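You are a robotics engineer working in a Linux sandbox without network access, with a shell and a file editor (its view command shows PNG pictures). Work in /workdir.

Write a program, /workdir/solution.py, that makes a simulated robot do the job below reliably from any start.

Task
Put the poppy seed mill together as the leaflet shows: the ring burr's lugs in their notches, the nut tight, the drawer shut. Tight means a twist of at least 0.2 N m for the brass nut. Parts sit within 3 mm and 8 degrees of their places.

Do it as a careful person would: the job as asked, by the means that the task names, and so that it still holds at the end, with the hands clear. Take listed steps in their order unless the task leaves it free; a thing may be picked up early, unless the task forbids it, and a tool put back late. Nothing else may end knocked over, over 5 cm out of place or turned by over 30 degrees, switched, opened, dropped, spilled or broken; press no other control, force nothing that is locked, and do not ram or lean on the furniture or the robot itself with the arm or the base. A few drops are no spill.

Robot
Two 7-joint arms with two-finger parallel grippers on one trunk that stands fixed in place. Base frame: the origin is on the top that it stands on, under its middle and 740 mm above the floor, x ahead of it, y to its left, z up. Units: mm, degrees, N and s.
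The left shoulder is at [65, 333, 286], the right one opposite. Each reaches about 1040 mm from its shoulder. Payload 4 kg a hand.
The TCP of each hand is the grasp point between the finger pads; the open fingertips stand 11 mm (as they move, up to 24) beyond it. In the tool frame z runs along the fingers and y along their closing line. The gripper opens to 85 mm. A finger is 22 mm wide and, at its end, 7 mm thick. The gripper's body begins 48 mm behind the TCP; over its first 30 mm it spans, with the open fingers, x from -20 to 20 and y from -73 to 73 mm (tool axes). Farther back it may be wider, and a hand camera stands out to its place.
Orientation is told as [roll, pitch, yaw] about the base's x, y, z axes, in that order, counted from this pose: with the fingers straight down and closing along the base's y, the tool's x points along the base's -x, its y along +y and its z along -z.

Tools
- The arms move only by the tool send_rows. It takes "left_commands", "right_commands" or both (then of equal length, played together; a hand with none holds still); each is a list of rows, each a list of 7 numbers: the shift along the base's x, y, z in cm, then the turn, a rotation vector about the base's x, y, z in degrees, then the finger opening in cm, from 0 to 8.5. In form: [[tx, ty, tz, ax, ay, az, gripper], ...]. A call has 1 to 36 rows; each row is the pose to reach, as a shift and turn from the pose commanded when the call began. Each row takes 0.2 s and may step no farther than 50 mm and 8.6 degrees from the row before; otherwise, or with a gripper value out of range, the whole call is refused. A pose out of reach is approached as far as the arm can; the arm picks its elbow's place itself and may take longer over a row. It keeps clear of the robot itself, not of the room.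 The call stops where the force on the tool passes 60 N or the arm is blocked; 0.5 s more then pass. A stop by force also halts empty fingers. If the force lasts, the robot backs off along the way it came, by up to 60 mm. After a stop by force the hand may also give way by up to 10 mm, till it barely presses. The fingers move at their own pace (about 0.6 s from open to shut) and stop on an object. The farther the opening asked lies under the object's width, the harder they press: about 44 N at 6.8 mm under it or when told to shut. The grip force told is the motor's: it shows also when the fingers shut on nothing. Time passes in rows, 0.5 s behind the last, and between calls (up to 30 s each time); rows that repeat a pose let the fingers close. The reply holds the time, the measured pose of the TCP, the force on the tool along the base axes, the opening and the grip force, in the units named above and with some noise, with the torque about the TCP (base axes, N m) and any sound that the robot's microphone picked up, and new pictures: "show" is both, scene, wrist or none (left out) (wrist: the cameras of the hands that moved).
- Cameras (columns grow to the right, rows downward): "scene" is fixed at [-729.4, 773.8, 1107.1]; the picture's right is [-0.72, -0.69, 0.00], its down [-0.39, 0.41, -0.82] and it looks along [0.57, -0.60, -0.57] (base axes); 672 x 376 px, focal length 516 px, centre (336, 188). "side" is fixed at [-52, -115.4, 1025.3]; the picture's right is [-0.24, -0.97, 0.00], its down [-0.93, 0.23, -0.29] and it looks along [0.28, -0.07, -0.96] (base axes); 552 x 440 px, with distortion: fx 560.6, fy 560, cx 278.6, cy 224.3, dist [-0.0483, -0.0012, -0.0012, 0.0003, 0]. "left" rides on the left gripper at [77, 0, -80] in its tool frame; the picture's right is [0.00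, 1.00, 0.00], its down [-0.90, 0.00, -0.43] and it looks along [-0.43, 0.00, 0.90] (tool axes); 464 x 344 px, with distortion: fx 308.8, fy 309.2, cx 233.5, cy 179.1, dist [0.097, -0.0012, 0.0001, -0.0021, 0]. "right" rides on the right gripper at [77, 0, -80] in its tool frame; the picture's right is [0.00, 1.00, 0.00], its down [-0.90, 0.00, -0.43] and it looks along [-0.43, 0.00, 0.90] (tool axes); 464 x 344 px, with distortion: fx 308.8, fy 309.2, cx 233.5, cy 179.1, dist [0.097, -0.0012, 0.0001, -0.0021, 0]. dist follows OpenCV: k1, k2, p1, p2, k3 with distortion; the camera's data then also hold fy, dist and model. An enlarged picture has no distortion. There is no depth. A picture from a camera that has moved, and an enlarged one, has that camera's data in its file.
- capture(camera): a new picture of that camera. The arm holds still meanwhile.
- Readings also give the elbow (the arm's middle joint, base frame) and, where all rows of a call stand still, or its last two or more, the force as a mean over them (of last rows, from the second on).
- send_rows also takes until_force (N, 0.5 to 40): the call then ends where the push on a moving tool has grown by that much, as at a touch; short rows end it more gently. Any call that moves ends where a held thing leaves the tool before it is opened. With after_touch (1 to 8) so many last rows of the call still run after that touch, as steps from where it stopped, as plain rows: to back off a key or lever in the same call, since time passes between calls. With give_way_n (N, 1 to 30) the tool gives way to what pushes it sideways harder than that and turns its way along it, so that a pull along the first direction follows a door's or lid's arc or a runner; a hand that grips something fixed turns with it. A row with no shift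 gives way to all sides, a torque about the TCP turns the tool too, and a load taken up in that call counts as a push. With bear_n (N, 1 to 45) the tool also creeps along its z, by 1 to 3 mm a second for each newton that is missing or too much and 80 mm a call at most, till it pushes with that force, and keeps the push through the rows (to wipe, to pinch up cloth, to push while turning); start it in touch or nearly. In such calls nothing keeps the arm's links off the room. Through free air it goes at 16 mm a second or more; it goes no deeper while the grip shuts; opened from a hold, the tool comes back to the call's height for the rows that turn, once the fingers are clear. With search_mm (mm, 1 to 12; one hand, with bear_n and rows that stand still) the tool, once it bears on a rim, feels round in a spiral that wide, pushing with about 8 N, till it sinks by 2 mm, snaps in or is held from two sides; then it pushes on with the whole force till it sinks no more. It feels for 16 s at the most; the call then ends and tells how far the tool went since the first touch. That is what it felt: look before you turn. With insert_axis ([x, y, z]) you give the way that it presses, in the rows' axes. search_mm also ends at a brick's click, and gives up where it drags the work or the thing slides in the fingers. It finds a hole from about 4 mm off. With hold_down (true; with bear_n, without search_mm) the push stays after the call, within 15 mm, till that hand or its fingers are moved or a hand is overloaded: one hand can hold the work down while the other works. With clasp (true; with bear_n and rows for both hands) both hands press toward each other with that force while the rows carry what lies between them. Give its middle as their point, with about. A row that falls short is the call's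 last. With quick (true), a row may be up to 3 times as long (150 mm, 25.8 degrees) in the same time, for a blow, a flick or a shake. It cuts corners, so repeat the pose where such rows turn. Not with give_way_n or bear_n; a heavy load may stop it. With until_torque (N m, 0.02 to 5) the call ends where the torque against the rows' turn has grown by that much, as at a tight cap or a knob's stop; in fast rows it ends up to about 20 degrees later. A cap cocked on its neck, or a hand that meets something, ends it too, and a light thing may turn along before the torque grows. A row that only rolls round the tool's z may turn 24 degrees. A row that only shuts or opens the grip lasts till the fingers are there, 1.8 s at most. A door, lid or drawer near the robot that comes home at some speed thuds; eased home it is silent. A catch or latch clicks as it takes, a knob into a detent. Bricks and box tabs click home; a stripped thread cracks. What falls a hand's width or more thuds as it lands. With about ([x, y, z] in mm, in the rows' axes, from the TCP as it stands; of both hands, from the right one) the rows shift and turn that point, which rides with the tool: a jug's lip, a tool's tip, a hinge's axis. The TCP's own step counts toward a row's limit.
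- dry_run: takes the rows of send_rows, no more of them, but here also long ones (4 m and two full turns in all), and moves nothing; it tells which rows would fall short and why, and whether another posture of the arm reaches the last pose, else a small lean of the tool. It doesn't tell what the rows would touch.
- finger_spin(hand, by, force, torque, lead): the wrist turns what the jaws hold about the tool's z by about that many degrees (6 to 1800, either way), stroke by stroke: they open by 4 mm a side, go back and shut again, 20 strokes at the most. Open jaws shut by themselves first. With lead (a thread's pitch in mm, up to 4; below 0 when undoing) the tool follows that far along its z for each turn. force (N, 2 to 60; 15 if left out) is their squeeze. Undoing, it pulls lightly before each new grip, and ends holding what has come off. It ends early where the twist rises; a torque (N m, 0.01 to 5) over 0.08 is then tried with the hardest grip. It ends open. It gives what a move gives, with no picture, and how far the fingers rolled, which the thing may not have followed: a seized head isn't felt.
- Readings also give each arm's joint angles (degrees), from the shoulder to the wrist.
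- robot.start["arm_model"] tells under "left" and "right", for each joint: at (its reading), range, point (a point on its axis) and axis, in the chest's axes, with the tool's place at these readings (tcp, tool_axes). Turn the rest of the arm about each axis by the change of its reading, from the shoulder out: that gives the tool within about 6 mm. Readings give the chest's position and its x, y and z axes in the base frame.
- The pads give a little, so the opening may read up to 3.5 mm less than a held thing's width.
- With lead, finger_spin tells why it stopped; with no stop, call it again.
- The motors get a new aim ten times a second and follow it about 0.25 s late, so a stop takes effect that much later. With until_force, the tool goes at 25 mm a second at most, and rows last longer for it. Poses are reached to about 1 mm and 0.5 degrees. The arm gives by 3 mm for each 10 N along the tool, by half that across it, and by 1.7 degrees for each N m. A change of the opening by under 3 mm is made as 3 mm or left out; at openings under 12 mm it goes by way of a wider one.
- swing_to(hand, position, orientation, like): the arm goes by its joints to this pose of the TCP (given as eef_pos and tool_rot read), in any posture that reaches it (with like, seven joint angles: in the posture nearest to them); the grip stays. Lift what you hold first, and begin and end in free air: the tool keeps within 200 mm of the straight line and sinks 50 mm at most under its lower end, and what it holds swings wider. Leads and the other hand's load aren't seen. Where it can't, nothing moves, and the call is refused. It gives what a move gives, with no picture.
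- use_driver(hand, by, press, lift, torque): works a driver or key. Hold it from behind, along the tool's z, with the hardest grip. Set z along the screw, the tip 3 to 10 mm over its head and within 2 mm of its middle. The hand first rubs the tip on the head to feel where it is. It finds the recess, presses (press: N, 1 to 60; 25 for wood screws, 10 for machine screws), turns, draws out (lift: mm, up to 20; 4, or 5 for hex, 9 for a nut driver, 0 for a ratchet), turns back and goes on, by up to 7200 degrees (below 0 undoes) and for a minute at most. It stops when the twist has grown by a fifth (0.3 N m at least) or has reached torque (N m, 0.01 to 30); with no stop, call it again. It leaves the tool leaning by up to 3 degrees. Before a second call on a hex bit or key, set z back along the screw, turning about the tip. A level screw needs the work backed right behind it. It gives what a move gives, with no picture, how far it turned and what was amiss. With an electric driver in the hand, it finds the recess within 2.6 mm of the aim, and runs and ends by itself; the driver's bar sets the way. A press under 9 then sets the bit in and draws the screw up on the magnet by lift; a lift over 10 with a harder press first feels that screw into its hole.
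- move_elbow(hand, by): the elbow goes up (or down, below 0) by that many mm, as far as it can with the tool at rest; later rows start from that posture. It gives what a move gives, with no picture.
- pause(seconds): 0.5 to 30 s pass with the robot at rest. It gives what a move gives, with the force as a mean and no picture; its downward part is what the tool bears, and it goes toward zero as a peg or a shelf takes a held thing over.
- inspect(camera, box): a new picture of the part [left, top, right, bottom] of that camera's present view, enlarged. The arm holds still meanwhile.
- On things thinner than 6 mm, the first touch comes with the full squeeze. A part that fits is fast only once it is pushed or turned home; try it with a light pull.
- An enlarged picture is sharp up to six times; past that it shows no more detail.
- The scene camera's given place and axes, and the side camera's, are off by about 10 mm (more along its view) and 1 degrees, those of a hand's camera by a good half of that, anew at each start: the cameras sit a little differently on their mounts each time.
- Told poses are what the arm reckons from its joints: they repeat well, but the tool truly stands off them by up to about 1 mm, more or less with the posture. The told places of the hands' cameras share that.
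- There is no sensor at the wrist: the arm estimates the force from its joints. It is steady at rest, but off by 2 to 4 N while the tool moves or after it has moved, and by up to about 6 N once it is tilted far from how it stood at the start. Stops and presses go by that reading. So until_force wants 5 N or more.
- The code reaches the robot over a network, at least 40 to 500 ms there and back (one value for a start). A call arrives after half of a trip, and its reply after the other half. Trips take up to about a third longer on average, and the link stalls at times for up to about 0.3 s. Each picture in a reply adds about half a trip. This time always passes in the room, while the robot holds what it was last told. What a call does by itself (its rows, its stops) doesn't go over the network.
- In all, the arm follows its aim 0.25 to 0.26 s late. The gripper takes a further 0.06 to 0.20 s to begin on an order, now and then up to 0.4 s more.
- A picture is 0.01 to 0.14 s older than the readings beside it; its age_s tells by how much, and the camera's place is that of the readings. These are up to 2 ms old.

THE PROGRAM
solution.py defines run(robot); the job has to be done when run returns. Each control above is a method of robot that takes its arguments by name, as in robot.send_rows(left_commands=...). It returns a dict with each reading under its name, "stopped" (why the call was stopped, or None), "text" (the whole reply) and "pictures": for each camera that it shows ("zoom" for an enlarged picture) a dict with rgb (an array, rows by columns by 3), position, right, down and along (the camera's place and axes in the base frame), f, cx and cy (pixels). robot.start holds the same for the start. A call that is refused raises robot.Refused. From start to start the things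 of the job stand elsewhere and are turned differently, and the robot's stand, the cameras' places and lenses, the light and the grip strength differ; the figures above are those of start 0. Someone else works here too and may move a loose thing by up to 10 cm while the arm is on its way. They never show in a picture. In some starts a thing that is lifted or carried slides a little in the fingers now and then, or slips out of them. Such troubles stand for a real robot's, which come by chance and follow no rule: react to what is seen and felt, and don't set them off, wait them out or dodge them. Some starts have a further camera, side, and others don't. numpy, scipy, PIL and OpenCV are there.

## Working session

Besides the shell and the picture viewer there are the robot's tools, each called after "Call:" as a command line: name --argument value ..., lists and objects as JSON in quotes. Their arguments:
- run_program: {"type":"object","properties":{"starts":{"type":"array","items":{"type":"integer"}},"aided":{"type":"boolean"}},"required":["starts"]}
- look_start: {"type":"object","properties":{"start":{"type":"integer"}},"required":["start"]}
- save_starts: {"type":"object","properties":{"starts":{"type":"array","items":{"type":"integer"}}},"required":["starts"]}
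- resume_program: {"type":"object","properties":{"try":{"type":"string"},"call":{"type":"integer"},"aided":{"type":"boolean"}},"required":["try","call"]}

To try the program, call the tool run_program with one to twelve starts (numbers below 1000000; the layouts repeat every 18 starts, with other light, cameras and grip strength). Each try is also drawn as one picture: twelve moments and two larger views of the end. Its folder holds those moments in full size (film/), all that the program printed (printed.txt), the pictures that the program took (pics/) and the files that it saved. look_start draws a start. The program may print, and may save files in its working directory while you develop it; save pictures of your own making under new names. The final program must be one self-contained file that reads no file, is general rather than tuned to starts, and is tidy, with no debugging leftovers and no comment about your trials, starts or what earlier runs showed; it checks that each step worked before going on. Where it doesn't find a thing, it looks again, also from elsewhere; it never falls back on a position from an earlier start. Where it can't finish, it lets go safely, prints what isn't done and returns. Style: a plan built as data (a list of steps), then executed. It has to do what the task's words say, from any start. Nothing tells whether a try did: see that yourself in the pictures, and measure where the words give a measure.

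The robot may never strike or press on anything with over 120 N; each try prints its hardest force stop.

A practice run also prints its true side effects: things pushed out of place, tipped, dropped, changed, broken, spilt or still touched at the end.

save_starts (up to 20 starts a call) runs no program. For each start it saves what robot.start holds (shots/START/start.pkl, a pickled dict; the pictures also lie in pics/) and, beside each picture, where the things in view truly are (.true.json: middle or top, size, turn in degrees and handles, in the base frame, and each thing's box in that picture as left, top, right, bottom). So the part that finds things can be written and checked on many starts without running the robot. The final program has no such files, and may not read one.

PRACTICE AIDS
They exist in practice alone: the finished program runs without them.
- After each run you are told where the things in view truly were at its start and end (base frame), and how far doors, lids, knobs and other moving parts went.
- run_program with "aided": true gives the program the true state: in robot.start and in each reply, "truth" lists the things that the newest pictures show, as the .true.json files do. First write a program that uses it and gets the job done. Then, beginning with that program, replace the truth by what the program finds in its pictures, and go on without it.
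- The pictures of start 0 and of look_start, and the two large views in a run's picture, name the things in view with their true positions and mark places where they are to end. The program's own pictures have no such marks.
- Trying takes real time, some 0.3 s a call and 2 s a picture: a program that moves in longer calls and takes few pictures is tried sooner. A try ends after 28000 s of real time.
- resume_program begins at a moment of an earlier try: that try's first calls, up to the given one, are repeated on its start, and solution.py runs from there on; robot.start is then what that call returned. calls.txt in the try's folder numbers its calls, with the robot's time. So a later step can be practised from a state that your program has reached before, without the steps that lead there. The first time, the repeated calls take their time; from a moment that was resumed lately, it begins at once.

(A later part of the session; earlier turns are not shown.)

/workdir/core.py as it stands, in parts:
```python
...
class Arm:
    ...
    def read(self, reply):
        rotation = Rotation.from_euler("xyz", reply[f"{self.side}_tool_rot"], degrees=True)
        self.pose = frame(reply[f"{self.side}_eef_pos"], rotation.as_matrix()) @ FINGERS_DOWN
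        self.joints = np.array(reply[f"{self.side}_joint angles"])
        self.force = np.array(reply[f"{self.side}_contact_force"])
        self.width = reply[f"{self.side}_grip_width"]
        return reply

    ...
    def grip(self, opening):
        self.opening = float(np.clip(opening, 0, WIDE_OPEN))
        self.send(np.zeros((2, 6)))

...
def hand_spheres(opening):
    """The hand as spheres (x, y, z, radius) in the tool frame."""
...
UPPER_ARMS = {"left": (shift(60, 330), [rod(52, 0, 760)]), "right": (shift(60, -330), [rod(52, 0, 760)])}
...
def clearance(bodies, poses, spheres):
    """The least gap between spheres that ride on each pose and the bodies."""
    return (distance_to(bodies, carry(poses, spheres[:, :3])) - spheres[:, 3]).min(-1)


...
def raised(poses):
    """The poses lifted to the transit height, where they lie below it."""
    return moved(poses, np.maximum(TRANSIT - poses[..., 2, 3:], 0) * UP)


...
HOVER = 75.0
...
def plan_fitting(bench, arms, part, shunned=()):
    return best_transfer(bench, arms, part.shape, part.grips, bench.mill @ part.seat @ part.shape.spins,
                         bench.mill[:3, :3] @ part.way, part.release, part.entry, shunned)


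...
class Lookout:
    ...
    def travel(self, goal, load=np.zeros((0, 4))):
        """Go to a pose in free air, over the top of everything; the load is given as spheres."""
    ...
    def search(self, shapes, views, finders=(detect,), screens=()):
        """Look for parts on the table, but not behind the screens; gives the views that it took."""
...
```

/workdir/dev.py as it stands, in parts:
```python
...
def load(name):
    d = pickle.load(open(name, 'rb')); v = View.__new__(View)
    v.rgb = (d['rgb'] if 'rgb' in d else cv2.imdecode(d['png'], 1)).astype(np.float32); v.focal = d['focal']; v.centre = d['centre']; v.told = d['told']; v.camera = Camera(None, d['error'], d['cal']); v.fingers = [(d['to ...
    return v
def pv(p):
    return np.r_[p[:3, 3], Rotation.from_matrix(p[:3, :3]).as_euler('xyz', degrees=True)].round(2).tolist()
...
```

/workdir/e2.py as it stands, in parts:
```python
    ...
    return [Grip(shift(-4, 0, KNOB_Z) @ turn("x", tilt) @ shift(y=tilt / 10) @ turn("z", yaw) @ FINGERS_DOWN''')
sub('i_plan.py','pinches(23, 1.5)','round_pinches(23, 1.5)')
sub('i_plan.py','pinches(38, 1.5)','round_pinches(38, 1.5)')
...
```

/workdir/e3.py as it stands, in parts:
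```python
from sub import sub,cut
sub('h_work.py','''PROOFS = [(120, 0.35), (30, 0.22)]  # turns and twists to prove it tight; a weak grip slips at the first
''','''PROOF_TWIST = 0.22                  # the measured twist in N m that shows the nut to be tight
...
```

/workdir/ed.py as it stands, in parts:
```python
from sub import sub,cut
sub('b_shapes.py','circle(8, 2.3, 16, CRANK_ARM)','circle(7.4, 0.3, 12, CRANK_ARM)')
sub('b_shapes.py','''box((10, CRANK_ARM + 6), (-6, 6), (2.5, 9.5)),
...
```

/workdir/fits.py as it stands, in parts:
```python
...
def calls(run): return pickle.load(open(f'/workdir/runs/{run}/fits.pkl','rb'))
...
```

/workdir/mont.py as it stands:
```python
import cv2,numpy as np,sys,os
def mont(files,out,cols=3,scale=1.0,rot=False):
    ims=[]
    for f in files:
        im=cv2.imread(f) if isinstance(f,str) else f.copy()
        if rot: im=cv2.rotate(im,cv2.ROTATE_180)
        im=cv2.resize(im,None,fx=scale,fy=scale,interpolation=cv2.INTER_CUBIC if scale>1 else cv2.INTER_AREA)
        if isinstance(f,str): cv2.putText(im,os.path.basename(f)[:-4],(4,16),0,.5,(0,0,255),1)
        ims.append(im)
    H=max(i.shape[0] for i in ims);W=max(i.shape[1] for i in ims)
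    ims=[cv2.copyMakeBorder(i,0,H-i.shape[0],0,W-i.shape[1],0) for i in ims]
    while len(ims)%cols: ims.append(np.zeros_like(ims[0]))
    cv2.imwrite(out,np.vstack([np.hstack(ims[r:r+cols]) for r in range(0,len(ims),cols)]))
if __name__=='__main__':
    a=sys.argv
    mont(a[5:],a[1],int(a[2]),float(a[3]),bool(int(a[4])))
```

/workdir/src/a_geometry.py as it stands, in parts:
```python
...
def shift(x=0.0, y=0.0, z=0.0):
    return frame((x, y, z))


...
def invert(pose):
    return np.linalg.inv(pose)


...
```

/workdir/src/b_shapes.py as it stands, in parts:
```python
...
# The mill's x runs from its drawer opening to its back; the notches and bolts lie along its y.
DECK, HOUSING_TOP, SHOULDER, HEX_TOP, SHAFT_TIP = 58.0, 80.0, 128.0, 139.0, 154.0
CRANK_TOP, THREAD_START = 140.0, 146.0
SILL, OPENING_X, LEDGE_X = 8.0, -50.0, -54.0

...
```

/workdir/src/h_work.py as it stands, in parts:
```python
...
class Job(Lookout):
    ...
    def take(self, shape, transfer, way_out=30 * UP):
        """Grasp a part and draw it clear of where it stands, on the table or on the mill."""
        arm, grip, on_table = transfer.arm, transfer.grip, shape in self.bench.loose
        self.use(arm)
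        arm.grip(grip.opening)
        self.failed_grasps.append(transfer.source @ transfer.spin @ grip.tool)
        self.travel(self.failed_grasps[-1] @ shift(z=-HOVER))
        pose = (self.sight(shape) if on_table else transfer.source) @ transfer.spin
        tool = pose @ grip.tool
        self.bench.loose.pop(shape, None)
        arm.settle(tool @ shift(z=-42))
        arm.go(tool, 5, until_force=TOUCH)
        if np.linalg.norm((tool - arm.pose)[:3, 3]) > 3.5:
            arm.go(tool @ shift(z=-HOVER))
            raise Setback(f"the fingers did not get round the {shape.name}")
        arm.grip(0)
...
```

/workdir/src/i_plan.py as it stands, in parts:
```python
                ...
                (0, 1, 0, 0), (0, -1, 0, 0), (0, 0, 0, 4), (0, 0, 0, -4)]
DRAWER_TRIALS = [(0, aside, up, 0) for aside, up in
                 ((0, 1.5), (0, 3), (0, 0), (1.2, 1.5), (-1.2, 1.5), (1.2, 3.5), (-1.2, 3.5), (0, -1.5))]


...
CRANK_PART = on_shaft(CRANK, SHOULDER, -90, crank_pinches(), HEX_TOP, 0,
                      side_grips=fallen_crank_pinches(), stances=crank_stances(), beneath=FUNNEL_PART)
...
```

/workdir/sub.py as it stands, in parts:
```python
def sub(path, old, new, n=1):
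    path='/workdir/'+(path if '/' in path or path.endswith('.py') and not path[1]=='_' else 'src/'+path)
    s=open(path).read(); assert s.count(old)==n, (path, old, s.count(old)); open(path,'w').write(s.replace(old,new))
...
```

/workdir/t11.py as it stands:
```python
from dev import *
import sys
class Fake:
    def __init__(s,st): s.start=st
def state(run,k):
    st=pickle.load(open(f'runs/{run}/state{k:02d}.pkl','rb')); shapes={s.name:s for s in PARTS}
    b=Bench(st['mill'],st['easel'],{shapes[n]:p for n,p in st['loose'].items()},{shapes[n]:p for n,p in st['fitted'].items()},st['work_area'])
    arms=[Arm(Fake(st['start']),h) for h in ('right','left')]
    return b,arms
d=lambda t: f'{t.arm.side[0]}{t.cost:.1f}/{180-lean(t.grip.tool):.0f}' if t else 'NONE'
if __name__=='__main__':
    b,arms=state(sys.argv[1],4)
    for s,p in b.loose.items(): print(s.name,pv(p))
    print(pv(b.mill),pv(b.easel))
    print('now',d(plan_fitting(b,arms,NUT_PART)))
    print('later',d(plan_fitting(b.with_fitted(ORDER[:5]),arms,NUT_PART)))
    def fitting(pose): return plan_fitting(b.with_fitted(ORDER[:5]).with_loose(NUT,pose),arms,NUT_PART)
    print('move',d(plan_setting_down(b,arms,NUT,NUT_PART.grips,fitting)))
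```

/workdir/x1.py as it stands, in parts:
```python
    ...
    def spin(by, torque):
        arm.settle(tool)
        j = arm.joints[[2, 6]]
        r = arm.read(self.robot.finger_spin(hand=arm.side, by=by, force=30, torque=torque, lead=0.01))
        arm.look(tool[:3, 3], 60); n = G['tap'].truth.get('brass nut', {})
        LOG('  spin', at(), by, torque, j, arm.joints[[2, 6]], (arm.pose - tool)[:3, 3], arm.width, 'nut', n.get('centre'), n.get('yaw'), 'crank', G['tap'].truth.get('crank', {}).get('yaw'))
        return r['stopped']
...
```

```bash
cd /workdir && cat > t39.py <<'E'
from t11 import *
import glob
run='051_start452'
b,arms=state(run,3); L=arms[1]
for k in range(69,96):
    f=glob.glob(f'runs/{run}/v{k:03d}_l.pkl')
    if not f: continue
    D=pickle.load(open(f[0],'rb'))
    t=D['told']@invert(L.camera.on_tool)
    print(k,D['call'],np.round(pv(invert(D['tool'])@t),2))
from fits import calls
for c in calls(run):
    if c['fn'] in('follow_slide',) and c['shape']=='seed drawer':
        D=pickle.load(open(f"runs/{run}/v{c['view']}.pkl",'rb')); t=D['told']@invert(L.camera.on_tool)
        print(c['view'],np.round(pv(invert(t)@c['result'][0]),2),round(float(c['result'][1]),2),np.round(pv(invert(D['tool'])@c['args'][0]),2))
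E
python3 t39.py
```

```text
69 380 [ 0.04  1.11 -0.32 -0.11 -0.18  0.01]
70 382 [ 0.04  1.28 -0.27 -0.03 -0.15  0.  ]
71 385 [ 0.41  0.28  0.28 -0.05 -0.02 -0.07]
72 391 [ 0.77  0.1   0.05 -0.01  0.   -0.09]
73 392 [ 0.79  0.04 -0.29  0.01 -0.01 -0.07]
74 396 [ 0.01  0.57 -0.03 -0.04  0.06 -0.09]
75 397 [ 0.07  0.6   0.18 -0.05  0.06 -0.1 ]
76 403 [ 0.37 -0.05 -0.03  0.05 -0.   -0.03]
77 404 [ 0.45  0.09  0.28  0.02  0.01 -0.03]
78 410 [ 0.28  0.17 -0.13 -0.04  0.07 -0.04]
79 411 [ 0.45  0.2   0.07 -0.06  0.09 -0.04]
80 417 [ 0.79  0.04 -0.16 -0.07 -0.04 -0.11]
81 418 [ 0.83  0.17 -0.05 -0.09 -0.03 -0.11]
82 424 [ 0.41  0.25  0.13 -0.03 -0.07 -0.02]
83 425 [ 0.45  0.26  0.32 -0.04 -0.07 -0.03]
84 431 [ 0.4   0.14  0.14  0.05 -0.03 -0.08]
85 432 [ 0.49  0.1   0.11  0.06 -0.03 -0.06]
86 438 [ 0.33  0.09 -0.19 -0.01  0.03 -0.07]
87 439 [ 0.25 -0.09 -0.15 -0.01  0.04 -0.08]
88 453 [-0.49  0.35 -0.35  0.03 -0.12 -0.02]
89 460 [-0.56  0.71 -0.27  0.01 -0.2  -0.07]
90 465 [ 0.1   0.35 -0.66 -0.01 -0.   -0.06]
91 466 [ 0.02  0.39 -0.91  0.02  0.02 -0.06]
92 472 [ 0.67  0.16 -0.39 -0.02  0.01 -0.03]
93 474 [ 0.58  0.11 -0.25 -0.12 -0.08 -0.07]
94 476 [ 0.6   0.5  -0.19  0.03 -0.04 -0.03]
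95 482 [ 0.36  0.48 -0.05 -0.04 -0.01 -0.02]
070_l [  30.47   -0.66   29.59 -179.98  -12.25 -179.66] 0.88 [  30.4     0.47   29.4  -179.98  -12.1  -179.64]
071_l [  30.05   -0.49   29.11 -180.    -12.12 -179.41] 0.65 [  30.4     0.47   29.4  -179.98  -12.1  -179.64]
072_l [  29.77   -0.47   29.35 -179.98  -12.1  -179.49] 0.66 [  30.4     0.47   29.4  -179.98  -12.1  -179.64]
074_l [  31.13   -0.7    29.46  179.95  -12.04 -179.73] 0.89 [  30.4     0.47   29.4  -179.98  -12.1  -179.64]
076_l [  29.98   -0.56   29.43 -179.96  -12.1  -179.69] 0.71 [  30.4     0.47   29.4  -179.98  -12.1  -179.64]
078_l [  30.28   -0.67   29.56 -180.    -12.03 -179.68] 0.77 [  30.4     0.47   29.4  -179.98  -12.1  -179.64]
080_l [  29.86   -0.62   29.54  179.92  -12.14 -179.71] 0.68 [  30.4     0.47   29.4  -179.98  -12.1  -179.64]
082_l [  30.13   -0.64   29.23  179.97  -12.17 -179.67] 0.65 [  30.4     0.47   29.4  -179.98  -12.1  -179.64]
084_l [  30.11   -0.57   29.24 -179.97  -12.13 -179.63] 0.68 [  30.4     0.47   29.4  -179.98  -12.1  -179.64]
086_l [  30.2    -0.61   29.6  -179.94  -12.07 -179.59] 0.75 [  30.4     0.47   29.4  -179.98  -12.1  -179.64]
093_l [  29.28   -1.13   30.47  179.28  -12.08 -179.93] 0.89 [ 29.72  -0.98  30.26 179.41 -12.   180.  ]
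094_l [  29.34   -1.02   30.43  179.44  -12.04 -179.97] 0.91 [ 29.72  -0.98  30.26 179.41 -12.   180.  ]
095_l [  29.46   -1.03   30.3   179.37  -12.01 -179.97] 0.91 [ 29.72  -0.98  30.26 179.41 -12.   180.  ]
```

```bash
cd /workdir && cat > t40.py <<'E'
import glob,re,collections
c=collections.Counter()
for f in sorted(glob.glob('runs/0[345]*/log.txt')):
    t=open(f).read()
    for seg in re.split(r'\ntake ',t)[1:]:
        if 'seed drawer' not in seg.split('\n')[0]: continue
        seg=seg.split('\n== ')[0]
        rows=[eval(m) for m in re.findall(r'feel .*? part (\[.*?\])',seg)]
        tr=[r for r in rows if -142<r[0]<-105 and abs(r[1])<5]
        if not tr: continue
        ok=tr[-1][0]>-120; c[len(tr) if ok else 'fail']+=1
        if len(tr)>1: print(f[5:-8],seg.split('\n')[0].split('drawer')[1],'seen' if re.search(r'mill \S+ \[(?!0.0, 0.0, 0.0, 0.0, 0.0, -?0.0\])',seg.split('along')[0].rsplit('mill',1)[0]) else 'blind',[tuple(r[:3]) for r in tr])
print(c)
E
python3 t40.py
```

```text
030_start362  left cost 1.6 lean 12 seen [(-137.8, -0.3, 10.2), (-137.9, -0.3, 10.8), (-141.6, -0.2, 8.5), (-114.3, 0.6, 9.2)]
031_start376  left cost 1.0 lean 12 blind [(-138.4, -0.8, 9.8), (-139.0, -0.1, 11.5), (-113.6, 1.3, 10.3)]
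031_start382  left cost 0.8 lean 12 seen [(-139.2, 1.6, 9.3), (-113.8, -0.4, 10.4)]
034_start387  left cost 3.5 lean 12 seen [(-137.1, -0.3, 8.3), (-137.2, 0.6, 10.1), (-140.8, 0.2, 6.4), (-139.8, 1.6, 9.6), (-112.9, -1.5, 10.3)]
041_start396  right cost 4.0 lean 25 seen [(-136.3, 0.2, 9.6), (-136.8, -0.2, 11.4), (-136.2, -0.3, 8.3), (-114.1, 1.2, 9.2)]
041_start402  right cost 9.2 lean 35 blind [(-138.6, 0.2, 9.2), (-138.5, -0.4, 10.9), (-138.6, -0.4, 8.7), (-138.2, 2.1, 9.6), (-113.6, -0.7, 10.4)]
044_start408  left cost 1.5 lean 12 seen [(-136.9, 0.4, 9.2), (-137.3, -0.3, 11.1), (-140.8, -0.4, 9.0), (-113.6, 1.0, 9.3)]
044_start414  right cost 4.0 lean 25 blind [(-138.2, -0.3, 9.2), (-138.5, 0.3, 11.0), (-114.1, -0.5, 7.4)]
048_start420  right cost 9.0 lean 35 blind [(-137.9, 0.6, 9.7), (-113.8, -0.0, 11.2)]
049_start435  left cost 0.7 lean 12 blind [(-138.6, -0.9, 10.2), (-113.5, 0.8, 10.5)]
049_start438  right cost 9.2 lean 35 blind [(-138.2, -0.1, 9.3), (-138.2, 0.3, 11.6), (-113.7, -0.3, 8.1)]
051_start444  left cost 1.5 lean 12 blind [(-137.3, -0.5, 9.7), (-137.2, -0.4, 10.7), (-113.5, -0.3, 7.7)]
051_start452  left cost 1.6 lean 12 blind [(-137.3, 0.6, 8.7), (-137.9, -0.2, 11.4), (-141.1, 0.6, 8.1), (-137.4, 1.1, 9.1), (-137.0, -1.1, 9.1), (-137.1, 1.3, 11.2), (-137.5, -1.5, 10.8), (-141.4, 0.2, 6.0)]
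051_start454  left cost 2.4 lean 12 seen [(-137.3, -0.6, 8.7), (-138.1, -0.8, 11.5), (-141.2, -0.5, 9.4), (-114.8, 0.7, 9.5)]
Counter({1: 77, 4: 4, 3: 4, 2: 3, 5: 2, 'fail': 1})
```

```bash
cd /workdir && python3 fits.py 051_start447 3 0.7 015 016 017 026 043 044 >/dev/null; grep -h -A6 "^take.*thrust washer" runs/0[45]*/log.txt | grep -o "taken.* w [0-9.]* [0-9.]*" | awk '{print $5}' | sort -n | uniq -c
```

```text
      1 21.1
      1 21.5
      1 21.6
```

View /workdir/v/a.png

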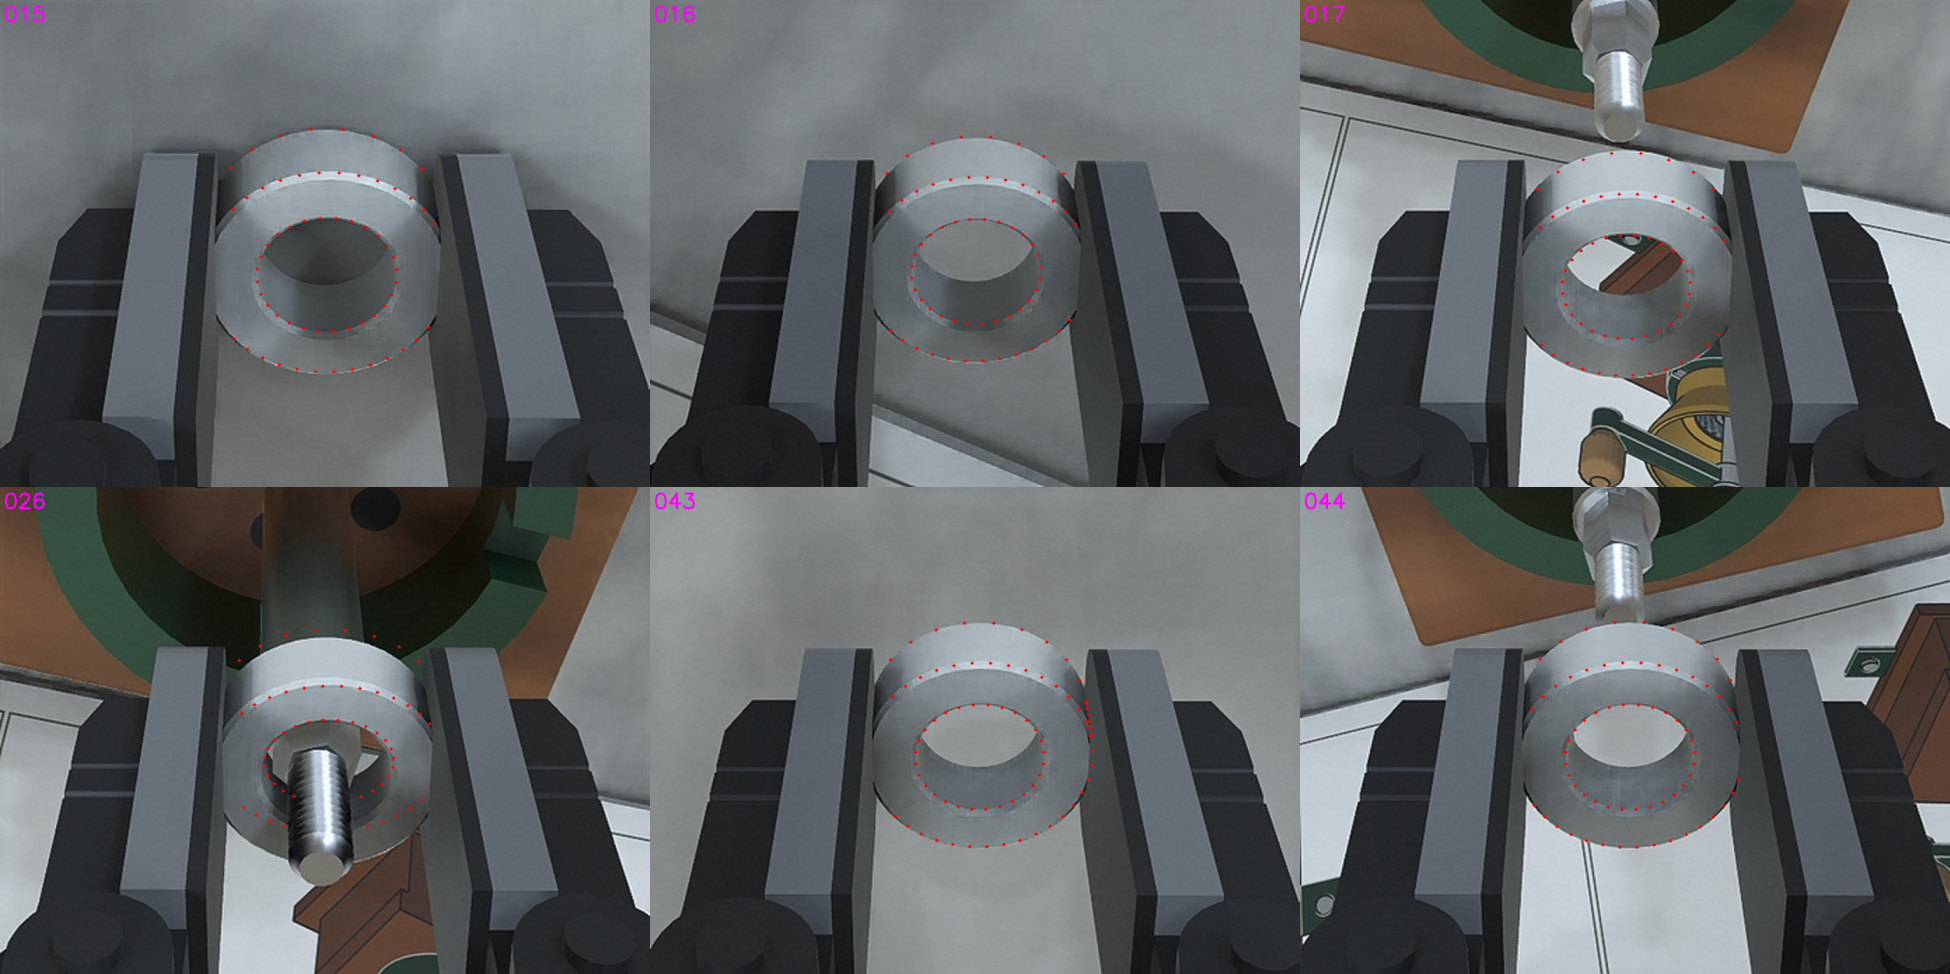

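```bash
cd /workdir && python3 - <<'E'
from sub import sub,cut
sub('h_work.py','''        self.failed_grasps.append(transfer.source @ transfer.spin @ grip.tool)
        self.travel(self.failed_grasps[-1] @ shift(z=-HOVER))
''','''        planned = transfer.source @ transfer.spin @ grip.tool
        self.failed_grasps += 3 * [planned]             # it counts thrice if the arm cannot even get there
        self.travel(planned @ shift(z=-HOVER))
        del self.failed_grasps[-2:]
''')
sub('i_plan.py','''DRAWER_TRIALS = [(0, aside, up, 0) for aside, up in
                 ((0, 1.5), (0, 3), (0, 0), (1.2, 1.5), (-1.2, 1.5), (1.2, 3.5), (-1.2, 3.5), (0, -1.5))]
''','''DRAWER_TRIALS = [(0, aside, up, 0) for aside, up in (
    (0, 1.5), (1, 2), (-1, 2), (0, 3), (0, 0), (2, 2), (-2, 2), (1, 3.5), (-1, 3.5), (0, -1.5))]
''')
E
./b.sh && cat > t41.py <<'E'
from t11 import *
for run in ('051_start450','049_start432'):
    b,arms=state(run,9); sh=[]
    for k in range(5):
        t=plan_fitting(b,arms,CRANK_PART,sh); P=t.source@t.spin@t.grip.tool
        print(run,d(t),t.grip.width,clearance([UPPER_ARMS['right']],raised(P@shift(z=-HOVER))[None],hand_spheres(t.grip.opening)).round())
        sh+=3*[P]
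E
python3 t41.py
```

```text
051_start450 l4.0/0 12 [12.]
051_start450 l5.2/0 12 [12.]
051_start450 l8.2/12 22 [16.]
051_start450 l8.5/12 22 [26.]
051_start450 l9.0/25 12 [8.]
049_start432 l4.1/0 12 [12.]
049_start432 l6.0/0 12 [12.]
049_start432 l8.2/12 22 [25.]
049_start432 l8.2/12 22 [16.]
049_start432 l9.3/25 12 [7.]
```

```bash
cd /workdir && ./build.sh && awk 'length>120{print FILENAME": "FNR": "length}' solution.py; python3 -m pyflakes solution.py 2>&1 | head; python3 - <<'E'
import ast,re,collections
s=open('/workdir/solution.py').read(); t=ast.parse(s)
names=collections.Counter(re.findall(r'[A-Za-z_]\w*',re.sub(r'"""[\s\S]*?"""|#.*','',s)))
defs=set()
for n in ast.walk(t):
    if isinstance(n,(ast.FunctionDef,ast.ClassDef)): defs.add(n.name)
    if isinstance(n,ast.Name) and isinstance(n.ctx,ast.Store): defs.add(n.id)
    if isinstance(n,ast.alias): defs.add((n.asname or n.name).split('.')[-1])
    if isinstance(n,ast.arg): defs.add(n.arg)
print([d for d in defs if names[d]<2])
for f in ast.walk(t):
    if isinstance(f,ast.FunctionDef):
        st={n.id for n in ast.walk(f) if isinstance(n,ast.Name) and isinstance(n.ctx,ast.Store)}|{a.arg for a in f.args.args}
        ld={n.id for n in ast.walk(f) if isinstance(n,ast.Name) and isinstance(n.ctx,ast.Load)}
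        u=st-ld-{'_','self'}
        if u: print(f.name,u)
print(re.findall(r'.*(?:open\(|print\(|pickle|truth|sleep).*',s))
E
cat src/a_geometry.py
```

```text
python3.13: No module named pyflakes
['THREAD_START', 'run']
['    def footprint(self, z):', '    low, high = view.footprint(level)', '                print(f"{step.what}: {mishap}")', '            print("Not done: " + "; ".join(undone.what for undone in PLAN[index:]) + ".")', '        print("The mill is put together.")']
"""Put the poppy seed mill together as its leaflet shows.

The hand cameras survey the table and are calibrated on the bare mill. PLAN (at the end of the
file) lists the leaflet's steps. For each part a planner picks an arm and a grasp that are clear of
everything, the part is measured on the table and again in the fingers, it is fitted with guarded
moves, and its seat is checked in a picture. Units are mm, degrees and N; poses are 4 x 4 matrices.
"""
from contextlib import suppress
from dataclasses import dataclass, field, replace
from functools import cached_property
from itertools import chain
from typing import Callable

import cv2
import numpy as np
from scipy.spatial import ConvexHull
from scipy.spatial.transform import Rotation


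class Setback(Exception):
    """A step did not work out; it may be tried again."""


class DeadEnd(Setback):
    """A step did not work out, and trying again would not help."""


# ---------------------------------------------------------------------------------- geometry

UP = np.array([0.0, 0.0, 1.0])


def frame(position=(0, 0, 0), rotation=np.eye(3)):
    pose = np.eye(4)
    pose[:3, :3], pose[:3, 3] = rotation, position
    return pose


def shift(x=0.0, y=0.0, z=0.0):
    return frame((x, y, z))


def turn(axis, degrees):
    return frame(rotation=Rotation.from_euler(axis, degrees, degrees=True).as_matrix())


def nudge(vector):
    """The pose given by a shift and a rotation vector."""
    return frame(vector[:3], Rotation.from_rotvec(vector[3:], degrees=True).as_matrix())


def moved(pose, offset):
    """The pose, or poses, shifted along the base axes."""
    result = np.array(pose)
    result[..., :3, 3] += offset
    return result


def carry(pose, points):
    """Points (..., n, 3) taken from the frame of a pose (..., 4, 4) to its parent frame."""
    return points @ np.swapaxes(pose[..., :3, :3], -1, -2) + pose[..., None, :3, 3]


def invert(pose):
    return np.linalg.inv(pose)


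def heading(pose):
    return np.degrees(np.arctan2(pose[1, 0] - pose[0, 1], pose[0, 0] + pose[1, 1]))


def lean(pose):
    return np.degrees(np.arccos(np.clip(pose[2, 2], -1, 1)))


def unit(vectors):
    return vectors / np.maximum(np.linalg.norm(vectors, axis=-1, keepdims=True), 1e-9)


FINGERS_DOWN = turn("y", 180)


class Solid:
    """A convex solid bounded by planes, or a convex (r, z) outline swept about an upright axis."""

    def __init__(self, normals, offsets, axis_x=None):
        self.normals, self.offsets, self.axis_x = np.array(normals), np.array(offsets), axis_x

    def distance(self, points):
        if self.axis_x is not None:
            radius = np.hypot(points[..., 0] - self.axis_x, points[..., 1])
            points = np.stack([radius, points[..., 2]], -1)
        gaps = points @ self.normals.T - self.offsets
        return np.linalg.norm(np.maximum(gaps, 0), axis=-1) + np.minimum(gaps.max(-1), 0)


def box(x, y, z):
    low, high = np.sort([x, y, z], axis=1).T
    return Solid(np.vstack([np.eye(3), -np.eye(3)]), np.r_[high, -low])


def lathe(outline, axis_x=0.0):
    """The outline's (r, z) corners run anticlockwise."""
    corners = np.array(outline, float)
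    normals = unit((np.roll(corners, -1, 0) - corners)[:, ::-1] * [1, -1])
    return Solid(normals, (normals * corners).sum(1), axis_x)


def tube(inner, outer, bottom, top, axis_x=0.0):
    return lathe([(inner, bottom), (outer, bottom), (outer, top), (inner, top)], axis_x)


def rod(radius, bottom, top, axis_x=0.0):
    return tube(-radius, radius, bottom, top, axis_x)


def distance_to(bodies, points):
    """Signed distance from points to the nearest of the bodies, each a (pose, solids) pair."""
    nearest = np.full(points.shape[:-1], np.inf)
    for pose, solids in bodies:
        local = (points - pose[:3, 3]) @ pose[:3, :3]
        for solid in solids:
            nearest = np.minimum(nearest, solid.distance(local))
    return nearest


def circle(radius, z, count=40, x=0.0, y=0.0):
    """Edge samples: rows of a point and its tangent."""
    angle = (np.arange(count) + 0.5) * 2 * np.pi / count
    cos, sin, zero = np.cos(angle), np.sin(angle), np.zeros(count)
    return np.c_[x + radius * cos, y + radius * sin, zero + z, -sin, cos, zero]


def lines(corners, count=8, closed=False):
    """Edge samples along a chain of corners, keeping off the corners themselves."""
    corners = np.array(corners, float)
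    ends = np.roll(corners, -1, 0) if closed else corners[1:]
    share = np.linspace(0.15, 0.85, count)[:, None]
    return np.vstack([np.c_[a + share * (b - a), np.tile(unit(b - a), (count, 1))]
                      for a, b in zip(corners, ends)])


def rectangle(x, y, z, count=8):
    return lines([(x[0], y[0], z), (x[1], y[0], z), (x[1], y[1], z), (x[0], y[1], z)], count, True)


def mirrored(edges, axis):
    """The edge samples together with their mirror image in x (0) or y (1)."""
    flip = np.ones(6)
    flip[[axis, axis + 3]] = -1
    return np.vstack([edges, edges * flip])
```

```bash
cd /workdir && python3 - <<'E'
from sub import sub
sub('b_shapes.py','''DECK, HOUSING_TOP, SHOULDER, HEX_TOP, SHAFT_TIP = 58.0, 80.0, 128.0, 139.0, 154.0
CRANK_TOP, THREAD_START = 140.0, 146.0
''','''DECK, HOUSING_TOP, SHOULDER, HEX_TOP, CRANK_TOP, SHAFT_TIP = 58.0, 80.0, 128.0, 139.0, 140.0, 154.0
''')
E
./b.sh
```

```text
(no output)
```

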